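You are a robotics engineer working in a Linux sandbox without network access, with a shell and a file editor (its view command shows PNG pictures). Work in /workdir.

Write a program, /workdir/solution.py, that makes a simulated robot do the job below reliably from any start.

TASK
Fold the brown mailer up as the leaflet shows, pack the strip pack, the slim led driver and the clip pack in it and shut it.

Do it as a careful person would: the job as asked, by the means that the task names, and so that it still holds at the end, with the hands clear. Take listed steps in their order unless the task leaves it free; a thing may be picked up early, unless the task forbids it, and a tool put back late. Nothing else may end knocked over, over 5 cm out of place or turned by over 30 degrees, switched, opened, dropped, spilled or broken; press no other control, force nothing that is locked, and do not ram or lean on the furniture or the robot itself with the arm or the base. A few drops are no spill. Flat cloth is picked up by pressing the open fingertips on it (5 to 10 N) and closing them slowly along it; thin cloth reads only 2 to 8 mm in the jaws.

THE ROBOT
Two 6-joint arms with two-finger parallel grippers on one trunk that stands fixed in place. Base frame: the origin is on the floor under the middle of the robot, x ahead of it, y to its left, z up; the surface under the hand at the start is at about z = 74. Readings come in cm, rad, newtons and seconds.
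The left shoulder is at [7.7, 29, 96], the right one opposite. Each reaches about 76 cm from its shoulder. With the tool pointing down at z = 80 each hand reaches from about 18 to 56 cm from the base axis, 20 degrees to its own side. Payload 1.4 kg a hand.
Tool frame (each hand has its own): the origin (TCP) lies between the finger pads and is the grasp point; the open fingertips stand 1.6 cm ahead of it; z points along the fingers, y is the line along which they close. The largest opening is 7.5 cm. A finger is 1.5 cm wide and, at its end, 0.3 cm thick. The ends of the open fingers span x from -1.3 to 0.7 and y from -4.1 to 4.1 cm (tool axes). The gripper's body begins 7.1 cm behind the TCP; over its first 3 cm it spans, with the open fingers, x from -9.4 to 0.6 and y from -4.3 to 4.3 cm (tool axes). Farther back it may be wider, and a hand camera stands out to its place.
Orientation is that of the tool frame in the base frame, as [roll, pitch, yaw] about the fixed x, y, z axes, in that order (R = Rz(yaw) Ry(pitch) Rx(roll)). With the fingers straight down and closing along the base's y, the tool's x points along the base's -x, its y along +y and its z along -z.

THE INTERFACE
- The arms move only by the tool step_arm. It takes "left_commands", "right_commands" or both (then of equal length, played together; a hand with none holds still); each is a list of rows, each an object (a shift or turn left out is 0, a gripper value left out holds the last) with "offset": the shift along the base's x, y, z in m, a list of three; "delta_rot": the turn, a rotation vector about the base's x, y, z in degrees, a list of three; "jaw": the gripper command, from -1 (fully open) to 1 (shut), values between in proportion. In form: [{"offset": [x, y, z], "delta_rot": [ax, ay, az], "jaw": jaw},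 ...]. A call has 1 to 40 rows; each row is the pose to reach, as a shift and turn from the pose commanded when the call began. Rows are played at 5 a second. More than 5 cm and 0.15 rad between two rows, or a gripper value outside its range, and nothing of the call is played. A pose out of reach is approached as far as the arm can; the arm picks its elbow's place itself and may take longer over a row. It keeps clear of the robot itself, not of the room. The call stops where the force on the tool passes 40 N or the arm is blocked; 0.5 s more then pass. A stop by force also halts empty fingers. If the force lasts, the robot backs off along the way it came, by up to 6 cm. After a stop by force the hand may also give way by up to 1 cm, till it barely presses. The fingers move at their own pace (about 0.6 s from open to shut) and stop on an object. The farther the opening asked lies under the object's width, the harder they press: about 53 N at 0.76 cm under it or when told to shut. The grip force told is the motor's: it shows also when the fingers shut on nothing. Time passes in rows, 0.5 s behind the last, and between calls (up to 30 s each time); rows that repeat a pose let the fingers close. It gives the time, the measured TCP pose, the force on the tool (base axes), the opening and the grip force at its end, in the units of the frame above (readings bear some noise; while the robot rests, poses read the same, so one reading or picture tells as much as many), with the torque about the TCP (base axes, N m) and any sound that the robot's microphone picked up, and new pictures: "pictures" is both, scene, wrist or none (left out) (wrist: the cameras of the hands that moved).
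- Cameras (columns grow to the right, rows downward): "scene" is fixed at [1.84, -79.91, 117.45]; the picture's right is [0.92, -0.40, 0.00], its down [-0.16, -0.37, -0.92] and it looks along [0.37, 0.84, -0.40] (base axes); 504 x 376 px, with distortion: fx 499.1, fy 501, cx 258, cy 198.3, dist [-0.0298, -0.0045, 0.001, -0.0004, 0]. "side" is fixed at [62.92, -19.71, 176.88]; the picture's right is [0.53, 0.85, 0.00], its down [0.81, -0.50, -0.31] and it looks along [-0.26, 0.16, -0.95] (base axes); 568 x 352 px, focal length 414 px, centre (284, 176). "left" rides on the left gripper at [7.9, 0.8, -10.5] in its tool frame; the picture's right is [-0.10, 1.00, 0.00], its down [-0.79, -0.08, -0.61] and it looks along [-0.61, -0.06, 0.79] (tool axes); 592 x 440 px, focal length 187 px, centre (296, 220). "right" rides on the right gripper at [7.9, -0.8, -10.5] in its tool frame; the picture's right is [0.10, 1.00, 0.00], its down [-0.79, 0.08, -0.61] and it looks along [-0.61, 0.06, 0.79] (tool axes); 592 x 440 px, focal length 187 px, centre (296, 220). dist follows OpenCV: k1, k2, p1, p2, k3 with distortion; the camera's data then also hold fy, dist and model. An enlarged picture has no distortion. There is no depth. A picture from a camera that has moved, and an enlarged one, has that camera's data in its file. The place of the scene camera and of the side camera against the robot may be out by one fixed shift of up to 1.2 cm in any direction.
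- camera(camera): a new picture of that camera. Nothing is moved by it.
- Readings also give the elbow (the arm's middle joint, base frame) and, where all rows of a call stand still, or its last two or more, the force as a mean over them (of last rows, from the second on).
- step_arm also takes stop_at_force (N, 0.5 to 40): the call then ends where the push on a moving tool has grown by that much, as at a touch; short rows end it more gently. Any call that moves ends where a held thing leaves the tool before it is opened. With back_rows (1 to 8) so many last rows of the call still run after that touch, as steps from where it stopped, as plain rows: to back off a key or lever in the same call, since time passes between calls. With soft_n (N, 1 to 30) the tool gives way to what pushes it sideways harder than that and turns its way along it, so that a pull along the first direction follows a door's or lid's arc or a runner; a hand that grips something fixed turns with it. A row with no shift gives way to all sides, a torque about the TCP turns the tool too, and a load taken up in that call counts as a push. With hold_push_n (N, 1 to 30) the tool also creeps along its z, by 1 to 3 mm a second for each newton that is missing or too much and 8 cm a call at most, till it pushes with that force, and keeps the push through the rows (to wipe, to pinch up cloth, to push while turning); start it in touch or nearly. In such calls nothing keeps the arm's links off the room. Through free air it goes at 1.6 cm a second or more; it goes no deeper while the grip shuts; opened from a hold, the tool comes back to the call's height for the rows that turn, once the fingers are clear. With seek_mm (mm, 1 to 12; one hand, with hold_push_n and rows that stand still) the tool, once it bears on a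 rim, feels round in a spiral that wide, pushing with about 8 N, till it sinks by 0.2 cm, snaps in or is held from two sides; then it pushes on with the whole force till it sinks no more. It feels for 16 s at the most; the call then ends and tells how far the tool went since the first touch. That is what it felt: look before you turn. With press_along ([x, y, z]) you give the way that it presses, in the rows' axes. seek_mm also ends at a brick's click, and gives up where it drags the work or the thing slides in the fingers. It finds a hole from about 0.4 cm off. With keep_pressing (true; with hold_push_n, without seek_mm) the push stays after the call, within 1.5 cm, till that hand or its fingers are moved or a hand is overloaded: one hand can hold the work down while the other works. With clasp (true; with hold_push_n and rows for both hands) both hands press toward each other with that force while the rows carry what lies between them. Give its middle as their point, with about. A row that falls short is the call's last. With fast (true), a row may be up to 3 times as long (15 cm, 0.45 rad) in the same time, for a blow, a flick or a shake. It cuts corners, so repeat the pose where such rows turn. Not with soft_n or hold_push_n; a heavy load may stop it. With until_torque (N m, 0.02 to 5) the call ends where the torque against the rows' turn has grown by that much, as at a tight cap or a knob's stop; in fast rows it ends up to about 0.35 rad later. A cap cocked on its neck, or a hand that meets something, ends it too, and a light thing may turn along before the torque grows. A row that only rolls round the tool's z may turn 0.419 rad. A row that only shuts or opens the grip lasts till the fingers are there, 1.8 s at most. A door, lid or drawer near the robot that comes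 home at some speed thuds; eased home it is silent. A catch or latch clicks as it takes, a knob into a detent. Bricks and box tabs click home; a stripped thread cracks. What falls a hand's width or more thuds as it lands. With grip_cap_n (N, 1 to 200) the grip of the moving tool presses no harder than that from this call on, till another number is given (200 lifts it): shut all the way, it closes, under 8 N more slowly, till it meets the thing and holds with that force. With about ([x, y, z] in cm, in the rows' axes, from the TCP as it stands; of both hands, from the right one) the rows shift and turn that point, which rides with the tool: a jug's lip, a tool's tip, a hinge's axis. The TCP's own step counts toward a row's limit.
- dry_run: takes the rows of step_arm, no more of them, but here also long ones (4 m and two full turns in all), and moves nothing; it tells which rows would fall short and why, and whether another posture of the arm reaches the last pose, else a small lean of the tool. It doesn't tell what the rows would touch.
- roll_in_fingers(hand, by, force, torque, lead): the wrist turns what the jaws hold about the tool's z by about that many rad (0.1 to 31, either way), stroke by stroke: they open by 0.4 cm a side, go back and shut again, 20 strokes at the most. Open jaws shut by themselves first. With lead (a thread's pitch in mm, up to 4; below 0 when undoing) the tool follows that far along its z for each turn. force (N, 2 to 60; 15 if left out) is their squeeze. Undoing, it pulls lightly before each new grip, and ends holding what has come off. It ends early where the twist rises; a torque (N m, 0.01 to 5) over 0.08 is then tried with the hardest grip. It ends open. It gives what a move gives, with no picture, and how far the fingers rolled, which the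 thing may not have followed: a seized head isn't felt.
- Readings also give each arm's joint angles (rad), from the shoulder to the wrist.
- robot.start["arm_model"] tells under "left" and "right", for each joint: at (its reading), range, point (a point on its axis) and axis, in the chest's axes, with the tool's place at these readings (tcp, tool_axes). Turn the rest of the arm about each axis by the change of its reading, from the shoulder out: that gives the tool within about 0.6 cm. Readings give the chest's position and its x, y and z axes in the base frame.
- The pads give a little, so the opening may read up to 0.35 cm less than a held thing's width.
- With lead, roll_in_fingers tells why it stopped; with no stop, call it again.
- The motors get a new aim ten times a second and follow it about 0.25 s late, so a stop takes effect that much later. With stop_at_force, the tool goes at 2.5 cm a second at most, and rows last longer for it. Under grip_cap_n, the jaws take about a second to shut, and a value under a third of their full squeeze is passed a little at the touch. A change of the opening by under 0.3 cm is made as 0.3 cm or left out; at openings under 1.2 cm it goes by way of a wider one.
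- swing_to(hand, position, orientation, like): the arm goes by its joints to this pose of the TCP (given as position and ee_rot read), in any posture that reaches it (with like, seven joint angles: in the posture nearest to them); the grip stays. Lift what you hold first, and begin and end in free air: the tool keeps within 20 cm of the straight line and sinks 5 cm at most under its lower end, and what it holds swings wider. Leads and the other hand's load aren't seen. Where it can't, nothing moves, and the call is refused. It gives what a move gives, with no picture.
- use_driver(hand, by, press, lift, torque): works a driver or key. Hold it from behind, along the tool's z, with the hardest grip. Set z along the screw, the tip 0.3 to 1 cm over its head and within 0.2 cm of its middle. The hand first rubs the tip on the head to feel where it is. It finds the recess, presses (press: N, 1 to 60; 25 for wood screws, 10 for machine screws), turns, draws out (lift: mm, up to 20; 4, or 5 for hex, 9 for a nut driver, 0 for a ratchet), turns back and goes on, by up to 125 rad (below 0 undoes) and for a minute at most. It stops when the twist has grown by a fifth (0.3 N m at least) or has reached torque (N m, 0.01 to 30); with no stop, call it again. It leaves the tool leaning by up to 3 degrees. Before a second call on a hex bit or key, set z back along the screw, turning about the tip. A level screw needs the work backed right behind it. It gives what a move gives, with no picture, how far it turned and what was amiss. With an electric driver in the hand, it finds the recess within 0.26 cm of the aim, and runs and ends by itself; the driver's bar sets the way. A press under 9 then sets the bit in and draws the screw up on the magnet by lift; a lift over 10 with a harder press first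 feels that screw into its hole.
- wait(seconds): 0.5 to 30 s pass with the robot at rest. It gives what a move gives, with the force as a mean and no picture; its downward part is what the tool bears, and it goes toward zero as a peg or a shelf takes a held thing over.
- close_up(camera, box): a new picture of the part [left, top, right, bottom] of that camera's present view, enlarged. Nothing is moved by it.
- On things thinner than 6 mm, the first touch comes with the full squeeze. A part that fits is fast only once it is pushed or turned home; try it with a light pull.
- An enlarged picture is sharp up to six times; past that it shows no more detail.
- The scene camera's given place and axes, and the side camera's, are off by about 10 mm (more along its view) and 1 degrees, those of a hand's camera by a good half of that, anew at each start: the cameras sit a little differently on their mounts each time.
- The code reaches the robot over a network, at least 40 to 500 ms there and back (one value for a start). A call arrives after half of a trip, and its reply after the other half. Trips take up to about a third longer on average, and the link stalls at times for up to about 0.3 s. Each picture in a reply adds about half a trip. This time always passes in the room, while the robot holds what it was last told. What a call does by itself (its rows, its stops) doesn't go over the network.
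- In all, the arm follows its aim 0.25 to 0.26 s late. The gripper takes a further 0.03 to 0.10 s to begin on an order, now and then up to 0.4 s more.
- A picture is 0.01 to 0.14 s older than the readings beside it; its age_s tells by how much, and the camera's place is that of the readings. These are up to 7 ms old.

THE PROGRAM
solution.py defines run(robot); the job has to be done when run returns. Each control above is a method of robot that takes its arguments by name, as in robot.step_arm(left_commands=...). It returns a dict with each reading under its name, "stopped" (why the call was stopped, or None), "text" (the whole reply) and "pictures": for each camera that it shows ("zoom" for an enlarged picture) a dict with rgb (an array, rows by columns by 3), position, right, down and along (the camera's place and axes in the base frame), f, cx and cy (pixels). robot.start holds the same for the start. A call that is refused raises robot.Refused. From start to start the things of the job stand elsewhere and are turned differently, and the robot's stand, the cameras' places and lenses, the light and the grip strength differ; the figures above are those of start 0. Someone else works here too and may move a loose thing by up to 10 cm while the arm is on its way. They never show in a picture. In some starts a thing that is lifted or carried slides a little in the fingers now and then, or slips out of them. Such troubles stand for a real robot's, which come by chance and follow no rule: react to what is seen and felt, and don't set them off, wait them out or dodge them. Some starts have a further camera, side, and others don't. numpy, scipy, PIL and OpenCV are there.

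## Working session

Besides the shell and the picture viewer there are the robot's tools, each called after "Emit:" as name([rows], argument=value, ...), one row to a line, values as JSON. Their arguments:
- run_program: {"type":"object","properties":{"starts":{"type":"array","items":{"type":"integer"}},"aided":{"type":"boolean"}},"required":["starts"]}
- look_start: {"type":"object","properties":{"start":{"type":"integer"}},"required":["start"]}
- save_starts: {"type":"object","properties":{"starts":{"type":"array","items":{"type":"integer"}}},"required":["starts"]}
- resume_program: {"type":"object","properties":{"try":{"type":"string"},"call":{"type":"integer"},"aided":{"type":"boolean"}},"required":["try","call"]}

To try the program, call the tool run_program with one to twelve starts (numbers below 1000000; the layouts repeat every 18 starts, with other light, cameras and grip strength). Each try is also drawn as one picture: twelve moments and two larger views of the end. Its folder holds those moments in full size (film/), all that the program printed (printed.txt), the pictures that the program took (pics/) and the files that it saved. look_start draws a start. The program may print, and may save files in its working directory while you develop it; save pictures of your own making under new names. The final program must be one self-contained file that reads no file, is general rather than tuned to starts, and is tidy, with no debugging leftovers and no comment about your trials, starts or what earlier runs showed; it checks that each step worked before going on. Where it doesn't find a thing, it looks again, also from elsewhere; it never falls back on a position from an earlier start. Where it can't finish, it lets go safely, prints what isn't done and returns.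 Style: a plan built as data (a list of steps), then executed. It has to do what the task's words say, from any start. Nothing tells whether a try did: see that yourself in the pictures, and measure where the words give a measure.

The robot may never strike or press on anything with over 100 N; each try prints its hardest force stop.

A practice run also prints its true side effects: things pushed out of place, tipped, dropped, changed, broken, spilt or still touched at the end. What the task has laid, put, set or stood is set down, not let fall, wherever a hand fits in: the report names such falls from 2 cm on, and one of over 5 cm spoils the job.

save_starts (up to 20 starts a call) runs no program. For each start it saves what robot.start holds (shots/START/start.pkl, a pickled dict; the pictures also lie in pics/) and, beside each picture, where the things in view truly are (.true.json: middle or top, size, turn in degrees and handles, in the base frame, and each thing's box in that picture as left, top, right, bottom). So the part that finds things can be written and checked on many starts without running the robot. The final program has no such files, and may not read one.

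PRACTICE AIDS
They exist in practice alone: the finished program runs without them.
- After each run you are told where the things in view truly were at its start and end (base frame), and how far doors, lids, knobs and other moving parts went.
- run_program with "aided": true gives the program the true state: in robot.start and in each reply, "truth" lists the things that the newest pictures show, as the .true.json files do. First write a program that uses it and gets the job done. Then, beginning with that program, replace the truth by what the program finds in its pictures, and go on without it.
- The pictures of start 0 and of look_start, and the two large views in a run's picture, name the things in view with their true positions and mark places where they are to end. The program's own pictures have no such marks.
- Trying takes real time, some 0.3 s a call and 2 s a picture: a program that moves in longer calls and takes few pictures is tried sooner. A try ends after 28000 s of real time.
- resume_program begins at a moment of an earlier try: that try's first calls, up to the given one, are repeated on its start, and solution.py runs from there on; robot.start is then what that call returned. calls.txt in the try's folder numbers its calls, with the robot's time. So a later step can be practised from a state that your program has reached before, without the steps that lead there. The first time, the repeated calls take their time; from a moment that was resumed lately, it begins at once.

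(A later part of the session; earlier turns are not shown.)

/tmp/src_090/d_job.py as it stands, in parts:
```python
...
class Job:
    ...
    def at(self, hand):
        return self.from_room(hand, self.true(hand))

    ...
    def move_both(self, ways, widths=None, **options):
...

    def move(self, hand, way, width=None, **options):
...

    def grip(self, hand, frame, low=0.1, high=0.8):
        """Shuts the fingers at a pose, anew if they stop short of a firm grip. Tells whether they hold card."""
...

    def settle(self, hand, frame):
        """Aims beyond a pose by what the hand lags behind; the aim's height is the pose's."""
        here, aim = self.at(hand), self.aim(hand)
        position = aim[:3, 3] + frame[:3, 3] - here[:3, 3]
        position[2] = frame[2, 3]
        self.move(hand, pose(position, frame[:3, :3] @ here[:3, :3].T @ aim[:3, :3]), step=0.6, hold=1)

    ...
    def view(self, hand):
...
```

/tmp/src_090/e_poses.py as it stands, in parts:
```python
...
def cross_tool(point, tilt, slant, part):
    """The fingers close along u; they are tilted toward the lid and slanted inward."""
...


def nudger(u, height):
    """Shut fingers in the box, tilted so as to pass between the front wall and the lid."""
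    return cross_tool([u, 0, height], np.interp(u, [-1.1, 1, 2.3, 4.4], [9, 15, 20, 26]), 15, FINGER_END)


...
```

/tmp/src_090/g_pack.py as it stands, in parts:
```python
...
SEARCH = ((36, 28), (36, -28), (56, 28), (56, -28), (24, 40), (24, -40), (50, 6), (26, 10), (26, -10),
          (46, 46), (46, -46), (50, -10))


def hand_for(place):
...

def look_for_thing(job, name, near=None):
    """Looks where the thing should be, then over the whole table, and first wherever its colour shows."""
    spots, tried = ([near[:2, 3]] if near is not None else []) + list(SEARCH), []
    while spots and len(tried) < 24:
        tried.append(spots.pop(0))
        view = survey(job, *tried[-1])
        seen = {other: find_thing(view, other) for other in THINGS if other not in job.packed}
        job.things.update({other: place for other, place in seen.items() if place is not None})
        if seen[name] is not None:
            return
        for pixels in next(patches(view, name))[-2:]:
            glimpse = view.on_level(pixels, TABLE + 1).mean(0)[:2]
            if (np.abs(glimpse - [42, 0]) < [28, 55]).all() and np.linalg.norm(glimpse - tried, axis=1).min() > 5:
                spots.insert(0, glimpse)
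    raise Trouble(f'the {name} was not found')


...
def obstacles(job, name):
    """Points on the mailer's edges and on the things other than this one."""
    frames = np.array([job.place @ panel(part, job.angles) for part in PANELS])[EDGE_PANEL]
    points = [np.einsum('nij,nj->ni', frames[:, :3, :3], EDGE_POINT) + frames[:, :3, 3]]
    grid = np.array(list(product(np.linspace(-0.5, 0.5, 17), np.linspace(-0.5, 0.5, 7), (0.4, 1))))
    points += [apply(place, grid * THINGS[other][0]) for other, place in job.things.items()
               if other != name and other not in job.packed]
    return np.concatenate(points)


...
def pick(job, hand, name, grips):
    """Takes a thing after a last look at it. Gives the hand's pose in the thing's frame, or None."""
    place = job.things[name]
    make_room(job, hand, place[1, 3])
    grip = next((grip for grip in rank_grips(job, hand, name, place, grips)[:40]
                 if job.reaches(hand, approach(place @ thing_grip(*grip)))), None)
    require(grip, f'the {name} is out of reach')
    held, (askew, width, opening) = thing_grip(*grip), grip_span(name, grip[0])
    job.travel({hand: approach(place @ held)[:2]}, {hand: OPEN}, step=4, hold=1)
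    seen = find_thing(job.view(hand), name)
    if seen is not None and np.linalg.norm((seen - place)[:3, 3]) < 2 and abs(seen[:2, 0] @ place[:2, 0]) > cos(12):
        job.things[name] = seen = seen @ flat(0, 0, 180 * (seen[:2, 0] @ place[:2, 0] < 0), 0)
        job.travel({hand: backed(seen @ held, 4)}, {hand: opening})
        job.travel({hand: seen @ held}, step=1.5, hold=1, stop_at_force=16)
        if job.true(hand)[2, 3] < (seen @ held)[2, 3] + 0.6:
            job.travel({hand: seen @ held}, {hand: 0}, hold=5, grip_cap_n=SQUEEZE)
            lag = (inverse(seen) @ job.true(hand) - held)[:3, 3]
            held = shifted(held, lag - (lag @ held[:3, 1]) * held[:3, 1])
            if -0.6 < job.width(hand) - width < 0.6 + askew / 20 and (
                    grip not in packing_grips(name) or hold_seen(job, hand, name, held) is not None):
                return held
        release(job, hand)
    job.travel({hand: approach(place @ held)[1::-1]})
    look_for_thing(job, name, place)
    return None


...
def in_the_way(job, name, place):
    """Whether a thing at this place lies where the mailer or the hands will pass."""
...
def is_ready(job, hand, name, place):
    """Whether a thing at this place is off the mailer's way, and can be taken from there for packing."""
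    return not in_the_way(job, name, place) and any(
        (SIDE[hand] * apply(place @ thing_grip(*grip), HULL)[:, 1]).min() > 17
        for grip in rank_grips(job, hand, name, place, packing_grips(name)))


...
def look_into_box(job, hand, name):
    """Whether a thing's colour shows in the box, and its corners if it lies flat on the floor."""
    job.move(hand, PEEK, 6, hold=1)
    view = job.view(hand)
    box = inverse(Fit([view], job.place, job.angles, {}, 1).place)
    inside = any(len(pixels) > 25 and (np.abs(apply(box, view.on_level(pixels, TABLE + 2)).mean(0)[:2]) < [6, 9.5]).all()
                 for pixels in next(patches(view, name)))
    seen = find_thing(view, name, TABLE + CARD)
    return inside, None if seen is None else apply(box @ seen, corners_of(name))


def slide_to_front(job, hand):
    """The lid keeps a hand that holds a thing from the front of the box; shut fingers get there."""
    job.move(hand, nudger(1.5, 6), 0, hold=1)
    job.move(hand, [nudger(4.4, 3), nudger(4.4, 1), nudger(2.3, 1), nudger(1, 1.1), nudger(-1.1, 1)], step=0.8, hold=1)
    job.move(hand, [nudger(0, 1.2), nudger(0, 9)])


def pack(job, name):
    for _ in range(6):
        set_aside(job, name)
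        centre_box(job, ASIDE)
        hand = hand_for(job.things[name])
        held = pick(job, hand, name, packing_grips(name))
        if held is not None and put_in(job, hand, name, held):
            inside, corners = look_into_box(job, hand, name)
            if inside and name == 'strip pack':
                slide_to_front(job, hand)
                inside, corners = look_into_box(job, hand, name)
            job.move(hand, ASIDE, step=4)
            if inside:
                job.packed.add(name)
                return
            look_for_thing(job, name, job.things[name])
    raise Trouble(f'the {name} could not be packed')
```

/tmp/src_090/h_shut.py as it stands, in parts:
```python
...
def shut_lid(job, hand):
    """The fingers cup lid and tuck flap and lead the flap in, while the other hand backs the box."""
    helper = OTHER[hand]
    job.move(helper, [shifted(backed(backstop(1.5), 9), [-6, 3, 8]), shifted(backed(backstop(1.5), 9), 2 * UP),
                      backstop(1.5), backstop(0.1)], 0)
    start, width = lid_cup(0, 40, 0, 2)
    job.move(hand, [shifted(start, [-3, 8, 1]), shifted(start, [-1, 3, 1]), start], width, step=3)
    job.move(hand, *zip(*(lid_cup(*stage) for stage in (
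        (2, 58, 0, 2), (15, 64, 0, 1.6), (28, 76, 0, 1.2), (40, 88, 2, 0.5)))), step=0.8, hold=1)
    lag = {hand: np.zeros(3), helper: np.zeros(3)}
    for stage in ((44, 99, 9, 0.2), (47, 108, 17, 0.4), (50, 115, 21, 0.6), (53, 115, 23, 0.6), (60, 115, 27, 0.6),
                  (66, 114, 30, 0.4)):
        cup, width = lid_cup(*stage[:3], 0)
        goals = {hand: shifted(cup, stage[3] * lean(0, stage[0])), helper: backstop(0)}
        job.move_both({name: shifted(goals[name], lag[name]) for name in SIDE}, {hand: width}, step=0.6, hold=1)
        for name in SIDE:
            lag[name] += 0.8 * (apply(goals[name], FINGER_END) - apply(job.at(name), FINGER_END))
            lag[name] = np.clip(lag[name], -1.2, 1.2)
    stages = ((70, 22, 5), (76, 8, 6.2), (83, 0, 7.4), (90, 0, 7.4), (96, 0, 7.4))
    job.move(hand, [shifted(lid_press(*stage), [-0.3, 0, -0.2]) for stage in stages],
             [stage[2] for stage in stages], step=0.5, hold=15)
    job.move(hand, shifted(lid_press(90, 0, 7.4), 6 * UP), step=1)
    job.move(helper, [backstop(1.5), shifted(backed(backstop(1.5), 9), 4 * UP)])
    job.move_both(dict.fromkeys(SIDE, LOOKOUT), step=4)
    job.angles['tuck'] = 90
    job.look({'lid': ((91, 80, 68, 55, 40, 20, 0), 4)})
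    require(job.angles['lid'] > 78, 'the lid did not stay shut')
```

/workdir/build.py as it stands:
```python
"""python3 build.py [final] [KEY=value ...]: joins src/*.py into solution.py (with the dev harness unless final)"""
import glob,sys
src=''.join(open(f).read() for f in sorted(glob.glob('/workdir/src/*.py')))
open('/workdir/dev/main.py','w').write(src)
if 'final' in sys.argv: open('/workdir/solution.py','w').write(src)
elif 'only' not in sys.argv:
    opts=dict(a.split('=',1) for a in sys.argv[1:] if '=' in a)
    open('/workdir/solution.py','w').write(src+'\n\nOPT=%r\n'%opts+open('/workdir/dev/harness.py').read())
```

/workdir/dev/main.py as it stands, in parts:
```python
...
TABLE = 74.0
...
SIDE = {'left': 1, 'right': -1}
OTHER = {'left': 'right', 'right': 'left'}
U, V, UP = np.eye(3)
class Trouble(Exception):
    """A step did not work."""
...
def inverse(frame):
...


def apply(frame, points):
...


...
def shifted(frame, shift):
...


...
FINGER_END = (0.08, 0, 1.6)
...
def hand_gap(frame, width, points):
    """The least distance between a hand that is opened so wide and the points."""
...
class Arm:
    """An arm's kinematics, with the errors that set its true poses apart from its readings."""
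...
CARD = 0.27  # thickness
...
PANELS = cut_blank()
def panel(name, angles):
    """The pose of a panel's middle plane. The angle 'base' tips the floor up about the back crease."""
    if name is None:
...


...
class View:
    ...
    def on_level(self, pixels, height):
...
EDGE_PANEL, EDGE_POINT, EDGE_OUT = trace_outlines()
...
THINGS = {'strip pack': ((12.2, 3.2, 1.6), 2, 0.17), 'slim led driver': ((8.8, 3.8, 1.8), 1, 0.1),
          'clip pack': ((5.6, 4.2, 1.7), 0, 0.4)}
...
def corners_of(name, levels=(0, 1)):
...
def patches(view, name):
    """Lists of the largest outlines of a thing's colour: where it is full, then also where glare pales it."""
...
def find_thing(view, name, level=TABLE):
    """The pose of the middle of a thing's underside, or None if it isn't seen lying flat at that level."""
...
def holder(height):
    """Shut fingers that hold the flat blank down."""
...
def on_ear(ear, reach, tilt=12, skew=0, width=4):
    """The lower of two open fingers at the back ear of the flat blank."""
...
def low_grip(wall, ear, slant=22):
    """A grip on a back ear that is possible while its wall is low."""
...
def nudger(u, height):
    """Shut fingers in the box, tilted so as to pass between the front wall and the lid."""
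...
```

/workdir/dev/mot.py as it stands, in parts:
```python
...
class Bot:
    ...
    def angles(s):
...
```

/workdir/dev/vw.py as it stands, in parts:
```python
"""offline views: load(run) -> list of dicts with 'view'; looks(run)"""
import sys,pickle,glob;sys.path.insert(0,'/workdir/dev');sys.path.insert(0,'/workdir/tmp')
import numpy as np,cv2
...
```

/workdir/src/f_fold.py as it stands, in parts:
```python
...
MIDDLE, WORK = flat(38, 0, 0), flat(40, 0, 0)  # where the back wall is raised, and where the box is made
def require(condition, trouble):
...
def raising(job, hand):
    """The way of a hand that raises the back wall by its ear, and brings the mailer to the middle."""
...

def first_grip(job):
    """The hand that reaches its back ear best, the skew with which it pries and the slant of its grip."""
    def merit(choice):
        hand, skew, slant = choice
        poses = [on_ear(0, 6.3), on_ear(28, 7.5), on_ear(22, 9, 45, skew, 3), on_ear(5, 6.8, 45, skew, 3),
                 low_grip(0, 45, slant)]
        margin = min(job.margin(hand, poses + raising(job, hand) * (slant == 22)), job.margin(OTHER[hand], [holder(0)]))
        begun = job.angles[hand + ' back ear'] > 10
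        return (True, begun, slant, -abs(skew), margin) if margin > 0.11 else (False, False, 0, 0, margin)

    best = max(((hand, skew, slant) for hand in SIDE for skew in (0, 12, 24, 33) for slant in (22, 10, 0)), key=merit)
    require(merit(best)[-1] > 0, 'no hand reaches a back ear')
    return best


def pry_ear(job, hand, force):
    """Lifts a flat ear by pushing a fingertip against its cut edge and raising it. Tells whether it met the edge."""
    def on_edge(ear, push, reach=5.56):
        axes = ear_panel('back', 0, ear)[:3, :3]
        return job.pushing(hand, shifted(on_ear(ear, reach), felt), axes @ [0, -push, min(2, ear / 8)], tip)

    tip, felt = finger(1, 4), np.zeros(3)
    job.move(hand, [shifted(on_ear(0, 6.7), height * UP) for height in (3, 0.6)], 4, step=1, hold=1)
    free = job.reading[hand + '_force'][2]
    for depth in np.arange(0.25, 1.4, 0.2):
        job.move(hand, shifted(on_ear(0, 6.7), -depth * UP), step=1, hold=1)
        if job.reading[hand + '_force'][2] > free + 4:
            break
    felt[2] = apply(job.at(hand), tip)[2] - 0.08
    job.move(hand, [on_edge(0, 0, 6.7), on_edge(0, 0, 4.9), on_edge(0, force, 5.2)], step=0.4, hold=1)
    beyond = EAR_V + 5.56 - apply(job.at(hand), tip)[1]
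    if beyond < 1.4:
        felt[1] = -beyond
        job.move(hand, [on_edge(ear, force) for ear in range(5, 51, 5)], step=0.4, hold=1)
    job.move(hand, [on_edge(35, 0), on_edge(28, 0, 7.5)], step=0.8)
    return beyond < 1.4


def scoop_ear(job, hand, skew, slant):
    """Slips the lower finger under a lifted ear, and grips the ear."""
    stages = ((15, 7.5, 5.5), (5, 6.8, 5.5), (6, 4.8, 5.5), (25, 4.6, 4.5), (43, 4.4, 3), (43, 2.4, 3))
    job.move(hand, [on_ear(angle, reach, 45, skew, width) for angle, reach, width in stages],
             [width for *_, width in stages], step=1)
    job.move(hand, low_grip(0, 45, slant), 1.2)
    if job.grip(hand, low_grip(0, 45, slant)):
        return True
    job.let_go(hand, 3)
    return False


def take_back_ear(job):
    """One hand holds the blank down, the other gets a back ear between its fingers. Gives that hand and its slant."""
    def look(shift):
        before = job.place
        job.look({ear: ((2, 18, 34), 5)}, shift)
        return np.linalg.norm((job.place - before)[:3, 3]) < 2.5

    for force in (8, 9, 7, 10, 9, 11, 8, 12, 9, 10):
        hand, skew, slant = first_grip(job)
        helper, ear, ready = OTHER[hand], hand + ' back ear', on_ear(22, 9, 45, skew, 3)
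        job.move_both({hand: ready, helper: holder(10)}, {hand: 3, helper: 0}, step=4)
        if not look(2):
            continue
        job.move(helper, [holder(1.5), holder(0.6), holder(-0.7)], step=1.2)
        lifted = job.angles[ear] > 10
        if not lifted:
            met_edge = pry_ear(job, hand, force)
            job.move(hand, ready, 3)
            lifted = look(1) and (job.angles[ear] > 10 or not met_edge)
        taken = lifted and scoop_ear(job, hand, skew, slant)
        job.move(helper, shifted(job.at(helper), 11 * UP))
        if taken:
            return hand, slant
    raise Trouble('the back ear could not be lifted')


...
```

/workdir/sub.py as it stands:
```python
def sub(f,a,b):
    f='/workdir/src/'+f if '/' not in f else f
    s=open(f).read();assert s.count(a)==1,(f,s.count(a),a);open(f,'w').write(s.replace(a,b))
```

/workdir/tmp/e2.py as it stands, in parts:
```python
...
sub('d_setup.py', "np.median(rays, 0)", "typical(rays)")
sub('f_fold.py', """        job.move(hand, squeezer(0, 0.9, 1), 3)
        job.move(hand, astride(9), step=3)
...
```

```bash
cd /workdir && cat > tmp/e3.py <<'EOF'
import sys; sys.path.insert(0,'/workdir')
from sub import sub
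sub('d_job.py', """    def settle(self, hand, frame):""", """    def bear_down(self, hand, frame, force):
        \"\"\"Aims ever lower under a pose till the hand presses that hard.\"\"\"
        free = self.reading[hand + '_force'][2]
        for depth in np.arange(0.25, 1.7, 0.2):
            self.move(hand, shifted(frame, -depth * UP), step=1, hold=1)
            if self.reading[hand + '_force'][2] > free + force:
                return

    def settle(self, hand, frame):""")
sub('f_fold.py', """    free = job.reading[hand + '_force'][2]
    for depth in np.arange(0.25, 1.4, 0.2):
        job.move(hand, shifted(on_ear(0, 6.7), -depth * UP), step=1, hold=1)
        if job.reading[hand + '_force'][2] > free + 4:
            break
""", """    job.bear_down(hand, on_ear(0, 6.7), 4)
""")
sub('f_fold.py', """def scoop_ear(job, hand, skew, slant):
    \"\"\"Slips the lower finger under a lifted ear, and grips the ear.\"\"\"
    stages = ((15, 7.5, 5.5), (5, 6.8, 5.5), (6, 4.8, 5.5), (25, 4.6, 4.5), (43, 4.4, 3), (43, 2.4, 3))
""", """def scoop_ear(job, hand, skew, slant, low):
    \"\"\"Slips the lower finger under a lifted ear at the angle low, and grips the ear.\"\"\"
    stages = ((15, 7.5, 5.5), (low, 6.8, 5.5), (1.2 * low, 4.8, 5.5), (25, 4.6, 4.5), (43, 4.4, 3), (43, 2.4, 3))
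""")
sub('f_fold.py', """    def look(shift):
        before = job.place
        job.look({ear: ((2, 18, 34), 5)}, shift)
        return np.linalg.norm((job.place - before)[:3, 3]) < 2.5

    for force in (8, 9, 7, 10, 9, 11, 8, 12, 9, 10):
        hand, skew, slant = first_grip(job)
        helper, ear, ready = OTHER[hand], hand + ' back ear', on_ear(22, 9, 45, skew, 3)
        job.move_both({hand: ready, helper: holder(10)}, {hand: 3, helper: 0}, step=4)
        if not look(2):
            continue
        job.move(helper, [holder(1.5), holder(0.6), holder(-0.7)], step=1.2)
        lifted = job.angles[ear] > 10
        if not lifted:
            met_edge = pry_ear(job, hand, force)
            job.move(hand, ready, 3)
            lifted = look(1) and (job.angles[ear] > 10 or not met_edge)
        taken = lifted and scoop_ear(job, hand, skew, slant)
        job.move(helper, shifted(job.at(helper), 11 * UP))
        if taken:
            return hand, slant
    raise Trouble('the back ear could not be lifted')
""", """    def still_in_place(shift):
        before = job.place
        job.look({ear: ((2, 18, 34), 5)}, shift)
        return np.linalg.norm((job.place - before)[:3, 3]) < 2.5 and ear_margin(job, hand, skew, slant) > 0.02

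    for force, low in product((8, 9, 10, 11), (5, 2.5, 0)):
        hand, skew, slant = first_grip(job)
        helper, ear, ready = OTHER[hand], hand + ' back ear', on_ear(22, 9, 45, skew, 3)
        job.move_both({hand: ready, helper: holder(10)}, {hand: 3, helper: 0}, step=4)
        if not still_in_place(2):
            continue
        job.move(helper, [holder(1.5), holder(0.7)], step=1.2, hold=1)
        lifted, taken = job.angles[ear] > 10, False
        with suppress(Trouble):
            job.bear_down(helper, holder(0), 17)
            if not lifted:
                met_edge = pry_ear(job, hand, force)
                job.move(hand, ready, 3)
                lifted = still_in_place(1) and (job.angles[ear] > 10 or not met_edge)
            taken = lifted and scoop_ear(job, hand, skew, slant, low)
        job.move(helper, shifted(job.at(helper), 11 * UP))
        if taken:
            return hand, slant
        job.move(hand, shifted(job.at(hand), [0, 1, 2]), 3)
    raise Trouble('the back ear could not be lifted')
""")
sub('f_fold.py', """def first_grip(job):
    \"\"\"The hand that reaches its back ear best, the skew with which it pries and the slant of its grip.\"\"\"
    def merit(choice):
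        hand, skew, slant = choice
        poses = [on_ear(0, 6.3), on_ear(28, 7.5), on_ear(22, 9, 45, skew, 3), on_ear(5, 6.8, 45, skew, 3),
                 low_grip(0, 45, slant)]
        margin = min(job.margin(hand, poses + raising(job, hand) * (slant == 22)), job.margin(OTHER[hand], [holder(0)]))
        begun""", """def ear_margin(job, hand, skew, slant):
    \"\"\"How well the hands reach all that it takes to get hold of a back ear in this way.\"\"\"
    poses = [on_ear(0, 6.3), on_ear(28, 7.5), on_ear(22, 9, 45, skew, 3), on_ear(5, 6.8, 45, skew, 3),
             low_grip(0, 45, slant)]
    return min(job.margin(hand, poses + raising(job, hand) * (slant == 22)), job.margin(OTHER[hand], [holder(0)]))


def first_grip(job):
    \"\"\"The hand that reaches its back ear best, the skew with which it pries and the slant of its grip.\"\"\"
    def merit(choice):
        hand, skew, slant = choice
        margin = ear_margin(job, *choice)
        begun""")
sub('f_fold.py', "require(merit(best)[-1] > 0, 'no hand", "require(merit(best)[-1] > 0.02, 'no hand")
sub('f_fold.py', """    \"\"\"Presses the inner wall's tabs into their slots.\"\"\"""", """    \"\"\"Draws the inner wall's tabs into their slots with a light grip, then presses them home from above.\"\"\"""")
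# stacked things
sub('g_pack.py', """def look_for_thing(job, name, near=None):""", """def loose_things(job, besides):
    return {name: place for name, place in job.things.items() if name != besides and name not in job.packed}


def over_another(job, name, points):
    \"\"\"Whether another thing lies on the table under any of these points of a thing.\"\"\"
    return any((np.abs(apply(inverse(place), points))[:, :2] < corners_of(other)[-1, :2] + 0.3).all(1).any()
               for other, place in loose_things(job, name).items() if place[2, 3] < TABLE + 1)


def locate(job, view, name):
    \"\"\"Where a thing is seen to lie: on the table, or on another thing if it has slipped out over that.\"\"\"
    raised = find_thing(view, name, TABLE + 1.7)
    return raised if raised is not None and over_another(job, name, [raised[:3, 3]]) else find_thing(view, name)


def look_for_thing(job, name, near=None):""")
sub('g_pack.py', "seen = {other: find_thing(view, other) for other", "seen = {other: locate(job, view, other) for other")
sub('g_pack.py', """    grid = np.array(list(product(np.linspace(-0.5, 0.5, 17), np.linspace(-0.5, 0.5, 7), (0.4, 1))))
    points += [apply(place, grid * THINGS[other][0]) for other, place in job.things.items()
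               if other != name and other not in job.packed]
    return np.concatenate(points)
""", """    return np.concatenate(points + [apply(place, BODY * THINGS[other][0])
                                    for other, place in loose_things(job, name).items()])
""")
sub('g_pack.py', """          (46, 46), (46, -46), (50, -10))
""", """          (46, 46), (46, -46), (50, -10))
BODY = np.array(list(product(np.linspace(-0.5, 0.5, 17), np.linspace(-0.5, 0.5, 7), (0.4, 1))))
""")
sub('g_pack.py', "    seen = find_thing(job.view(hand), name)\n", "    seen = find_thing(job.view(hand), name, place[2, 3])\n")
sub('g_pack.py', """    return not in_the_way(job, name, place) and any(
""", """    return not in_the_way(job, name, place) and not over_another(job, name, apply(place, BODY * THINGS[name][0])) and any(
""")
sub('g_pack.py', """    \"\"\"Whether a thing's colour shows in the box, and its corners if it lies flat on the floor.\"\"\"""", """    \"\"\"Whether a thing's colour shows in the box.\"\"\"""")
sub('g_pack.py', """    inside = any(len(pixels) > 25 and (np.abs(apply(box, view.on_level(pixels, TABLE + 2)).mean(0)[:2]) < [6, 9.5]).all()
                 for pixels in next(patches(view, name)))
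    seen = find_thing(view, name, TABLE + CARD)
    return inside, None if seen is None else apply(box @ seen, corners_of(name))
""", """    return any(len(pixels) > 25 and (np.abs(apply(box, view.on_level(pixels, TABLE + 2)).mean(0)[:2]) < [6, 9.5]).all()
               for pixels in next(patches(view, name)))
""")
sub('g_pack.py', """            inside, corners = look_into_box(job, hand, name)
            if inside and name == 'strip pack':
                slide_to_front(job, hand)
                inside, corners = look_into_box(job, hand, name)
""", """            inside = look_into_box(job, hand, name)
            if inside and name == 'strip pack':
                slide_to_front(job, hand)
""")
sub('g_pack.py', """    job.move(hand, [nudger(4.4, 3), nudger(4.4, 1), nudger(2.3, 1), nudger(1, 1.1), nudger(-1.1, 1)], step=0.8, hold=1)
    job.move(hand, [nudger(0, 1.2), nudger(0, 9)])
""", """    job.move(hand, [nudger(4.4, 3), nudger(4.4, 1), nudger(2.3, 1), nudger(1, 1.1), nudger(0.2, 1)], step=0.8, hold=1)
    for v in (-3.4, 3.4):
        job.move(hand, [nudger(1.3, 1.1), *(shifted(nudger(u, 1), v * V) for u in (1.3, -1))], step=0.8, hold=2)
        job.move(hand, shifted(nudger(1.3, 1.1), v * V))
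    job.move(hand, [nudger(0.5, 1.2), nudger(0, 9)])
""")
sub('g_pack.py', """shut fingers get there.\"\"\"""", """shut fingers get there.

    They push the thing at its middle, then square it up at each end.
    \"\"\"""")
EOF
python3 tmp/e3.py && python3 build.py only && cat > tmp/t16.py <<'EOF'
import sys; sys.path.insert(0,'/workdir/dev')
from vw import *
A=dict.fromkeys(PANELS,0.); A.update(front=88,back=88)
for h in SIDE:
    for p in ('front ear','back ear','outer','top','inner'): A[h+' '+p]=90
frames=np.array([panel(p,A) for p in PANELS])[EDGE_PANEL]
pts=np.einsum('nij,nj->ni',frames[:,:3,:3],EDGE_POINT)+frames[:,:3,3]
lid=np.array([apply(panel('lid',A),[u,v,0]) for u in np.arange(12,30.3,.5) for v in np.arange(-8,8.1,.5)])
pts=np.r_[pts,lid]
for v in (0,-3.4,3.4):
    print(v,[round(hand_gap(shifted(nudger(u,1),v*V),0,pts[pts[:,2]>1]),2) for u in (4.4,2.3,1.3,0.2,-1)], [round(Arm('left',np.eye(4)).margin(WORK@shifted(nudger(u,1),v*V)),2) for u in (1.3,-1)])
EOF
python3 tmp/t16.py; grep -h "LOOK shut_lid" runs/08[4-9]_*/log.txt runs/090_*/log.txt | cut -c1-100
```

```text
0 [np.float64(1.21), np.float64(1.4), np.float64(1.11), np.float64(0.71), np.float64(0.99)] [np.float64(1.23), np.float64(1.14)]
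-3.4 [np.float64(0.0), np.float64(0.0), np.float64(0.14), np.float64(0.41), np.float64(0.6)] [np.float64(1.19), np.float64(1.07)]
3.4 [np.float64(1.21), np.float64(1.52), np.float64(1.11), np.float64(0.69), np.float64(0.97)] [np.float64(1.17), np.float64(1.19)]
  LOOK shut_lid:1726 0.7s err[0.03 -0.04 -0.34] lid 94/91 
  LOOK shut_lid:1726 0.6s err[0.04 0.02 -0.11] lid 94/91 
  LOOK shut_lid:1726 0.6s err[0.18 0.04 -0.12] lid 54/52 
  LOOK shut_lid:1726 0.6s err[0.09 0.05 0.23] lid 94/91 
  LOOK shut_lid:1726 0.7s err[0.16 0.13 0.05] lid 94/89 
  LOOK shut_lid:1726 0.6s err[0.10 -0.02 -0.09] lid 94/91 
  LOOK shut_lid:1736 0.2s err[-0.37 0.12 0.61] back 91/91 lid 46/44 tuck 89/89 
  LOOK shut_lid:1736 0.2s err[-0.39 0.08 0.28] back 90/91 lid 55/52 tuck 90/91 
  LOOK shut_lid:1736 0.2s err[0.47 0.03 -1.79] back 84/91 lid 66/58 tuck 108/96 NOTE 
  LOOK shut_lid:1736 0.2s err[0.00 0.01 -0.23] back 87/91 lid 67/61 tuck 107/99 
  LOOK shut_lid:1736 0.1s err[-0.26 0.09 0.42] back 90/91 lid 69/66 tuck 106/97 
  LOOK shut_lid:1745 0.7s err[0.16 0.02 -0.15] lid 53/52 
  LOOK shut_lid:1742 0.8s err[0.16 0.01 -0.27] lid 54/52 
  LOOK shut_lid:1743 0.7s err[0.16 0.01 -0.33] lid 94/90 
  LOOK shut_lid:1743 0.7s err[0.10 0.00 0.06] lid 94/91 
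  LOOK shut_lid:1743 0.8s err[0.08 -0.01 0.06] lid 94/91 
  LOOK shut_lid:1743 0.7s err[0.06 -0.07 -0.24] lid 94/91 
  LOOK shut_lid:1743 0.9s err[0.01 0.07 0.13] lid 94/91 
  LOOK shut_lid:1743 1.3s err[0.08 -0.05 0.03] lid 85/84 
  LOOK shut_lid:1743 0.8s err[0.05 0.06 0.41] lid 94/91 
  LOOK shut_lid:1743 1.0s err[0.00 -0.00 -0.19] lid 94/91 
```

```bash
cd /workdir && cat > tmp/e4.py <<'EOF'
import sys; sys.path.insert(0,'/workdir')
from sub import sub
sub('e_poses.py', """def nudger(u, height):""", """def nudger(u, height, v=0):""")
sub('e_poses.py', """    return cross_tool([u, 0, height], np.interp(u, [-1.1, 1, 2.3, 4.4], [9, 15, 20, 26]), 15, FINGER_END)""",
 """    tilt = np.interp(u, [-1.1, 1, 2.3, 4.4], [9, 15, 20, 26])
    return cross_tool([u, v, height], tilt, 15 - 3.5 * min(v, 0), FINGER_END)""")
sub('g_pack.py', """        job.move(hand, [nudger(1.3, 1.1), *(shifted(nudger(u, 1), v * V) for u in (1.3, -1))], step=0.8, hold=2)
        job.move(hand, shifted(nudger(1.3, 1.1), v * V))
    job.move(hand, [nudger(0.5, 1.2), nudger(0, 9)])
""", """        job.move(hand, [nudger(1.3, 1.1), nudger(1.3, 1.1, v), nudger(-1, 1.1, v)], step=0.8, hold=2)
        job.move(hand, nudger(1.3, 1.1, v))
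    job.move(hand, [nudger(1, 1.2), nudger(0, 9)])
""")
sub('h_shut.py', "require(job.angles['lid'] > 78,", "require(job.angles['lid'] > 87,")
EOF
python3 tmp/e4.py && python3 build.py only && sed -i 's/shifted(nudger(u,1),v\*V)/nudger(u,1,v)/g' tmp/t16.py && python3 tmp/t16.py && python3 dev/mock2.py 0,1,9 2>&1 | tail -8 && python3 build.py
```

```text
0 [np.float64(1.21), np.float64(1.4), np.float64(1.11), np.float64(0.71), np.float64(0.99)] [np.float64(1.23), np.float64(1.14)]
-3.4 [np.float64(0.0), np.float64(0.01), np.float64(0.25), np.float64(0.39), np.float64(0.6)] [np.float64(1.23), np.float64(1.26)]
3.4 [np.float64(1.21), np.float64(1.52), np.float64(1.11), np.float64(0.69), np.float64(0.97)] [np.float64(1.17), np.float64(1.19)]
layout 16 [ 38.   4. -25.] ('right', 0, 22)
   put_down:1564 put strip [ 38. -37.]
   put_down:1564 put clip  [40. 49.]
  STOP lock the right side the right inner wall did not roll down
layout 17 [ 34.   9. -32.] ('right', 0, 22)
   put_down:1564 put strip [ 40. -35.]
   put_down:1564 put clip  [40. 39.]
  STOP lock the right side the right inner wall did not roll down
```

```bash
cd /workdir && cat >> tmp/t16.py <<'EOF'
P=pts[pts[:,2]>1]
for v in (-3.4,-3,-2.6):
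  for sl in (15,22,30,38):
    out=[]
    for u in (1.3,0.2,-1):
        f=cross_tool([u,v,1.1],np.interp(u, [-1.1, 1, 2.3, 4.4], [9, 15, 20, 26]),sl,FINGER_END)
        g=[hand_gap(f,0,p[None].copy()) for p in P]; i=np.argmin(g); out.append('%.2f %s'%(g[i],P[i].round(1)))
    print(v,sl,out)
EOF
python3 tmp/t16.py | tail -12
```

```text
-3.4 15 ['0.24 [-3.  -9.2  6.8]', '0.50 [-3.9 -9.2  6.8]', '0.70 [-4.4 -9.2  6.8]']
-3.4 22 ['1.08 [-2.8  9.8  6.9]', '0.86 [-6.1 -1.3  6.9]', '1.16 [-6.1 -1.3  6.9]']
-3.4 30 ['0.00 [-2.3  9.8  6.9]', '0.10 [-2.8  9.8  6.9]', '0.22 [-3.8  9.8  6.9]']
-3.4 38 ['0.00 [-2.   9.5  6.1]', '0.00 [-2.4  9.5  6.3]', '0.00 [-6.1  1.3  6.9]']
-3 15 ['0.34 [-3.  -9.2  6.8]', '0.59 [-3.9 -9.2  6.8]', '0.80 [-4.4 -9.2  6.8]']
-3 22 ['1.17 [-6.1 -1.3  6.9]', '0.88 [-6.1  1.   6.6]', '1.07 [-6.1  1.3  6.9]']
-3 30 ['0.08 [-2.3  9.8  6.9]', '0.24 [-3.3  9.8  6.9]', '0.19 [-6.1  1.3  6.9]']
-3 38 ['0.00 [1.3 9.8 6.9]', '0.00 [-2.8  9.5  6.5]', '0.00 [-6.1  1.8  6.9]']
-2.6 15 ['0.44 [-3.  -9.2  6.8]', '0.68 [-3.9 -9.2  6.8]', '0.91 [-4.4 -9.2  6.8]']
-2.6 22 ['1.16 [-6.1  1.3  6.9]', '0.69 [-6.1  1.3  6.9]', '0.81 [-6.1  1.3  6.9]']
-2.6 30 ['0.28 [-2.3  9.8  6.9]', '0.42 [-3.3  9.8  6.9]', '0.14 [-6.1  1.8  6.9]']
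-2.6 38 ['0.00 [0.3 9.8 6.9]', '0.00 [-0.3  9.8  6.9]', '0.00 [-6.1  2.3  6.9]']
```

```bash
cd /workdir && python3 -c "
from sub import sub
sub('e_poses.py','15 - 3.5 * min(v, 0)','15 - 2 * min(v, 0)')" && python3 build.py
```

```text
(no output)
```

Emit:
run_program(starts=[27,29,32,23,31,33,34,35,36,37], aided=true)

```text
start 27: the program ran to its end; ended at 731 s after 442 calls; force stops 0; side effects: none; picture: runs/093_start27/film.png
truly, at the start (base frame, cm): brown mailer middle [33.1, -17.4, 74.1], turned -88.0 degrees; strip pack middle [28.7, -48.2, 74.8], turned 161.0 degrees; brown mailer inside top [33.5, -17.3, 74.3], turned -88.0 degrees; slim led driver middle [23.8, 23.4, 74.9], turned 109.0 degrees; clip pack middle [44.1, 6.8, 74.8], turned 36.0 degrees; brown mailer left wall top middle [32.6, -0.5, 74.1], turned to 0.0 degrees (shut 90.0, open 0.0); brown mailer left inner wall middle [32.5, 3.2, 74.1], turned to 0.0 degrees (shut 90.0, open 0.0); brown mailer left front ear middle [23.7, -5.5, 74.1], turned to -0.0 degrees (shut 90.0, open 0.0); brown mailer left outer wall middle [32.7, -4.2, 74.1], turned to -0.0 degrees (shut 90.0, open 0.0); brown mailer right wall top middle [33.7, -34.2, 74.1], turned to 0.0 degrees (shut 90.0, open 0.0); brown mailer left back ear middle [41.9, -5.0, 74.1], turned to 0.0 degrees (shut 90.0, open 0.0); brown mailer right inner wall middle [33.8, -37.9, 74.1], turned to 0.0 degrees (shut 90.0, open 0.0); brown mailer right outer wall middle [33.6, -30.5, 74.1], turned to -0.0 degrees (shut 90.0, open 0.0); brown mailer right front ear middle [24.4, -29.8, 74.1], turned to -0.0 degrees (shut 90.0, open 0.0); brown mailer front wall middle [23.9, -17.6, 74.1], turned to 0.0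 degrees (shut 90.0, open 0.0); brown mailer right back ear middle [42.6, -29.2, 74.1], turned to 0.0 degrees (shut 90.0, open 0.0)
truly, at the end (base frame, cm): brown mailer middle [39.8, 0.4, 74.1], turned -88.0 degrees; strip pack middle [36.5, 0.3, 75.1], turned -88.0 degrees; brown mailer inside top [40.2, 0.4, 74.3], turned -88.0 degrees; slim led driver middle [42.6, 2.6, 75.2], turned 92.0 degrees; clip pack middle [41.6, -4.1, 75.1], turned -178.0 degrees; brown mailer left wall top middle [39.5, 9.9, 80.8], turned to 92.9 degrees (shut 90.0, open 0.0); brown mailer right wall top middle [40.1, -9.1, 80.8], turned to 92.1 degrees (shut 90.0, open 0.0); brown mailer left front ear middle [36.2, 9.8, 77.4], turned to 89.5 degrees (shut 90.0, open 0.0); brown mailer right front ear middle [36.8, -9.2, 77.4], turned to 89.5 degrees (shut 90.0, open 0.0); brown mailer left outer wall middle [39.5, 10.2, 77.5], turned to 89.6 degrees (shut 90.0, open 0.0); brown mailer left lid wing middle [39.7, 8.7, 78.2], turned to 99.0 degrees (shut 90.0, open 0.0); brown mailer left inner wall middle [39.5, 9.5, 77.5], turned to 86.5 degrees (shut 90.0, open 0.0); brown mailer right outer wall middle [40.1, -9.5, 77.5], turned to 89.6 degrees (shut 90.0, open 0.0); brown mailer right lid wing middle [40.2, -7.7, 78.2], turned to 102.7 degrees (shut 90.0, open 0.0); brown mailer right inner wall middle [40.1, -8.7, 77.5], turned to 87.3 degrees (shut 90.0, open 0.0); brown mailer left back ear middle [42.7, 10.0, 77.3], turned to 89.5 degrees (shut 90.0, open 0.0)
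truly, parts that move: brown mailer left wall top turns from 90 (shut) to 0 (open) degrees: 0 at the start, 0 to 99.5 on the way, 92.9 at the end; brown mailer left inner wall turns from 90 (shut) to 0 (open) degrees: 0 at the start, 0 to 99.3 on the way, 86.5 at the end; brown mailer left front ear turns from 90 (shut) to 0 (open) degrees: -0 at the start, -0 to 172 on the way, 89.5 at the end; brown mailer left outer wall turns from 90 (shut) to 0 (open) degrees: -0 at the start, -0 to 90.4 on the way, 89.6 at the end; brown mailer right wall top turns from 90 (shut) to 0 (open) degrees: 0 at the start, 0 to 99.5 on the way, 92.1 at the end; brown mailer left back ear turns from 90 (shut) to 0 (open) degrees: 0 at the start, -78.7 to 169.2 on the way, 89.5 at the end; brown mailer right inner wall turns from 90 (shut) to 0 (open) degrees: 0 at the start, 0 to 108.1 on the way, 87.3 at the end; brown mailer right outer wall turns from 90 (shut) to 0 (open) degrees: -0 at the start, -0 to 90.4 on the way, 89.6 at the end

start 29: the program ran to its end; ended at 755 s after 448 calls; force stops 0; side effects: none; picture: runs/093_start29/film.png
truly, at the start (base frame, cm): brown mailer middle [44.4, -2.1, 74.1], turned -95.0 degrees; strip pack middle [66.2, -40.0, 74.8], turned -24.0 degrees; brown mailer inside top [44.8, -2.2, 74.3], turned -95.0 degrees; slim led driver middle [58.8, 32.2, 74.9], turned 102.0 degrees; clip pack middle [37.5, 28.7, 74.8], turned 4.0 degrees; brown mailer right front ear middle [34.2, -13.4, 74.1], turned to -0.0 degrees (shut 90.0, open 0.0); brown mailer right outer wall middle [43.2, -15.3, 74.1], turned to -0.0 degrees (shut 90.0, open 0.0); brown mailer right wall top middle [42.9, -18.9, 74.1], turned to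 0.0 degrees (shut 90.0, open 0.0); brown mailer right inner wall middle [42.6, -22.6, 74.1], turned to 0.0 degrees (shut 90.0, open 0.0); brown mailer front wall middle [35.2, -1.3, 74.1], turned to 0.0 degrees (shut 90.0, open 0.0); blue plug middle [36.3, 60.8, 74.7], turned -90.0 degrees; brown mailer right back ear middle [52.4, -15.0, 74.1], turned to 0.0 degrees (shut 90.0, open 0.0); brown mailer back wall middle [53.6, -2.9, 74.1], turned to -0.0 degrees (shut 90.0, open 0.0); brown mailer left front ear middle [36.3, 10.7, 74.1], turned to -0.0 degrees (shut 90.0, open 0.0); blue test lead middle [50.7, 60.7, 74.3]; brown mailer left outer wall middle [45.5, 11.0, 74.1], turned to -0.0 degrees (shut 90.0, open 0.0)
truly, at the end (base frame, cm): brown mailer middle [40.5, 0.7, 74.1], turned -88.0 degrees; strip pack middle [37.7, 0.7, 75.1], turned 93.0 degrees; brown mailer inside top [40.9, 0.7, 74.3], turned -88.0 degrees; slim led driver middle [43.3, 3.1, 75.2], turned -87.0 degrees; clip pack middle [43.0, -3.6, 75.1], turned 3.0 degrees; brown mailer left wall top middle [40.1, 10.2, 80.8], turned to 92.9 degrees (shut 90.0, open 0.0); brown mailer right wall top middle [40.8, -8.8, 80.8], turned to 92.4 degrees (shut 90.0, open 0.0); brown mailer left front ear middle [36.8, 10.1, 77.4], turned to 89.5 degrees (shut 90.0, open 0.0); brown mailer right front ear middle [37.5, -8.9, 77.4], turned to 89.5 degrees (shut 90.0, open 0.0); brown mailer left outer wall middle [40.1, 10.5, 77.5], turned to 89.6 degrees (shut 90.0, open 0.0); brown mailer left lid wing middle [40.2, 9.0, 78.2], turned to 99.4 degrees (shut 90.0, open 0.0); brown mailer left inner wall middle [40.1, 9.8, 77.5], turned to 86.5 degrees (shut 90.0, open 0.0); brown mailer right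 outer wall middle [40.8, -9.1, 77.5], turned to 89.6 degrees (shut 90.0, open 0.0); brown mailer right lid wing middle [40.9, -7.4, 78.2], turned to 102.9 degrees (shut 90.0, open 0.0); brown mailer right inner wall middle [40.8, -8.4, 77.5], turned to 87.0 degrees (shut 90.0, open 0.0); brown mailer left back ear middle [43.3, 10.3, 77.3], turned to 89.5 degrees (shut 90.0, open 0.0)
truly, parts that move: brown mailer right front ear turns from 90 (shut) to 0 (open) degrees: -0 at the start, -0 to 172 on the way, 89.5 at the end; brown mailer right outer wall turns from 90 (shut) to 0 (open) degrees: -0 at the start, -0 to 90.4 on the way, 89.6 at the end; brown mailer right wall top turns from 90 (shut) to 0 (open) degrees: 0 at the start, 0 to 99.7 on the way, 92.4 at the end; brown mailer right inner wall turns from 90 (shut) to 0 (open) degrees: 0 at the start, 0 to 99.6 on the way, 87 at the end; brown mailer front wall turns from 90 (shut) to 0 (open) degrees: 0 at the start, 0 to 92.6 on the way, 89.2 at the end; brown mailer right back ear turns from 90 (shut) to 0 (open) degrees: 0 at the start, -79.3 to 171.9 on the way, 89.5 at the end; brown mailer back wall turns from 90 (shut) to 0 (open) degrees: -0 at the start, -0.1 to 162 on the way, 91.1 at the end; brown mailer left front ear turns from 90 (shut) to 0 (open) degrees: -0 at the start, -0 to 172 on the way, 89.5 at the end

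start 32: the program ran to its end; ended at 763 s after 411 calls; force stops 0; side effects: none; picture: runs/093_start32/film.png
truly, at the start (base frame, cm): brown mailer middle [27.1, -4.2, 74.1], turned -122.0 degrees; strip pack middle [50.0, -34.3, 74.8], turned 107.0 degrees; brown mailer inside top [27.5, -4.4, 74.3], turned -122.0 degrees; slim led driver middle [42.5, 33.1, 74.9], turned 119.0 degrees; clip pack middle [54.2, 13.9, 74.8], turned -51.0 degrees; brown mailer back wall middle [35.0, -9.1, 74.1], turned to -0.0 degrees (shut 90.0, open 0.0); brown mailer right back ear middle [28.5, -19.3, 74.1], turned to 0.0 degrees (shut 90.0, open 0.0); brown mailer right outer wall middle [20.2, -15.4, 74.1], turned to -0.0 degrees (shut 90.0, open 0.0); brown mailer lid middle [42.7, -13.9, 74.1], turned to -0.0 degrees (shut 90.0, open 0.0); brown mailer right lid wing middle [36.9, -23.4, 74.1], turned to 0.0 degrees (shut 90.0, open 0.0); brown mailer right wall top middle [18.2, -18.6, 74.1], turned to 0.0 degrees (shut 90.0, open 0.0); brown mailer right inner wall middle [16.3, -21.6, 74.1], turned to 0.0 degrees (shut 90.0, open 0.0); brown mailer left front ear middle [25.8, 10.9, 74.1], turned to -0.0 degrees (shut 90.0, open 0.0); brown mailer left back ear middle [41.3, 1.3, 74.1], turned to 0.0 degrees (shut 90.0, open 0.0); brown mailer front wall middle [19.3, 0.7, 74.1], turned to 0.0 degrees (shut 90.0, open 0.0); brown mailer left wall top middle [36.0, 10.1, 74.1], turned to 0.0 degrees (shut 90.0, open 0.0)
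truly, at the end (base frame, cm): brown mailer middle [40.4, 0.2, 74.1], turned -88.0 degrees; strip pack middle [37.9, 0.1, 75.1], turned -89.0 degrees; brown mailer inside top [40.8, 0.2, 74.3], turned -88.0 degrees; clip pack middle [43.0, -4.0, 75.1], turned 2.0 degrees; brown mailer left wall top middle [40.1, 9.7, 80.8], turned to 93.2 degrees (shut 90.0, open 0.0); brown mailer right wall top middle [40.7, -9.3, 80.8], turned to 92.5 degrees (shut 90.0, open 0.0); brown mailer left front ear middle [36.8, 9.6, 77.4], turned to 89.5 degrees (shut 90.0, open 0.0); brown mailer left outer wall middle [40.1, 10.1, 77.5], turned to 89.6 degrees (shut 90.0, open 0.0); brown mailer right outer wall middle [40.7, -9.6, 77.5], turned to 89.6 degrees (shut 90.0, open 0.0); brown mailer left lid wing middle [40.2, 8.5, 78.2], turned to 99.3 degrees (shut 90.0, open 0.0); brown mailer right lid wing middle [40.7, -7.9, 78.2], turned to 103.0 degrees (shut 90.0, open 0.0); brown mailer left inner wall middle [40.1, 9.4, 77.5], turned to 86.2 degrees (shut 90.0, open 0.0); brown mailer right inner wall middle [40.7, -8.9, 77.5], turned to 86.9 degrees (shut 90.0, open 0.0); brown mailer left back ear middle [43.3, 9.8, 77.3], turned to 89.5 degrees (shut 90.0, open 0.0); brown mailer right back ear middle [43.9, -9.2, 77.3], turned to 89.5 degrees (shut 90.0, open 0.0); brown mailer lid middle [40.4, 0.2, 80.6], turned to 91.2 degrees (shut 90.0, open 0.0)
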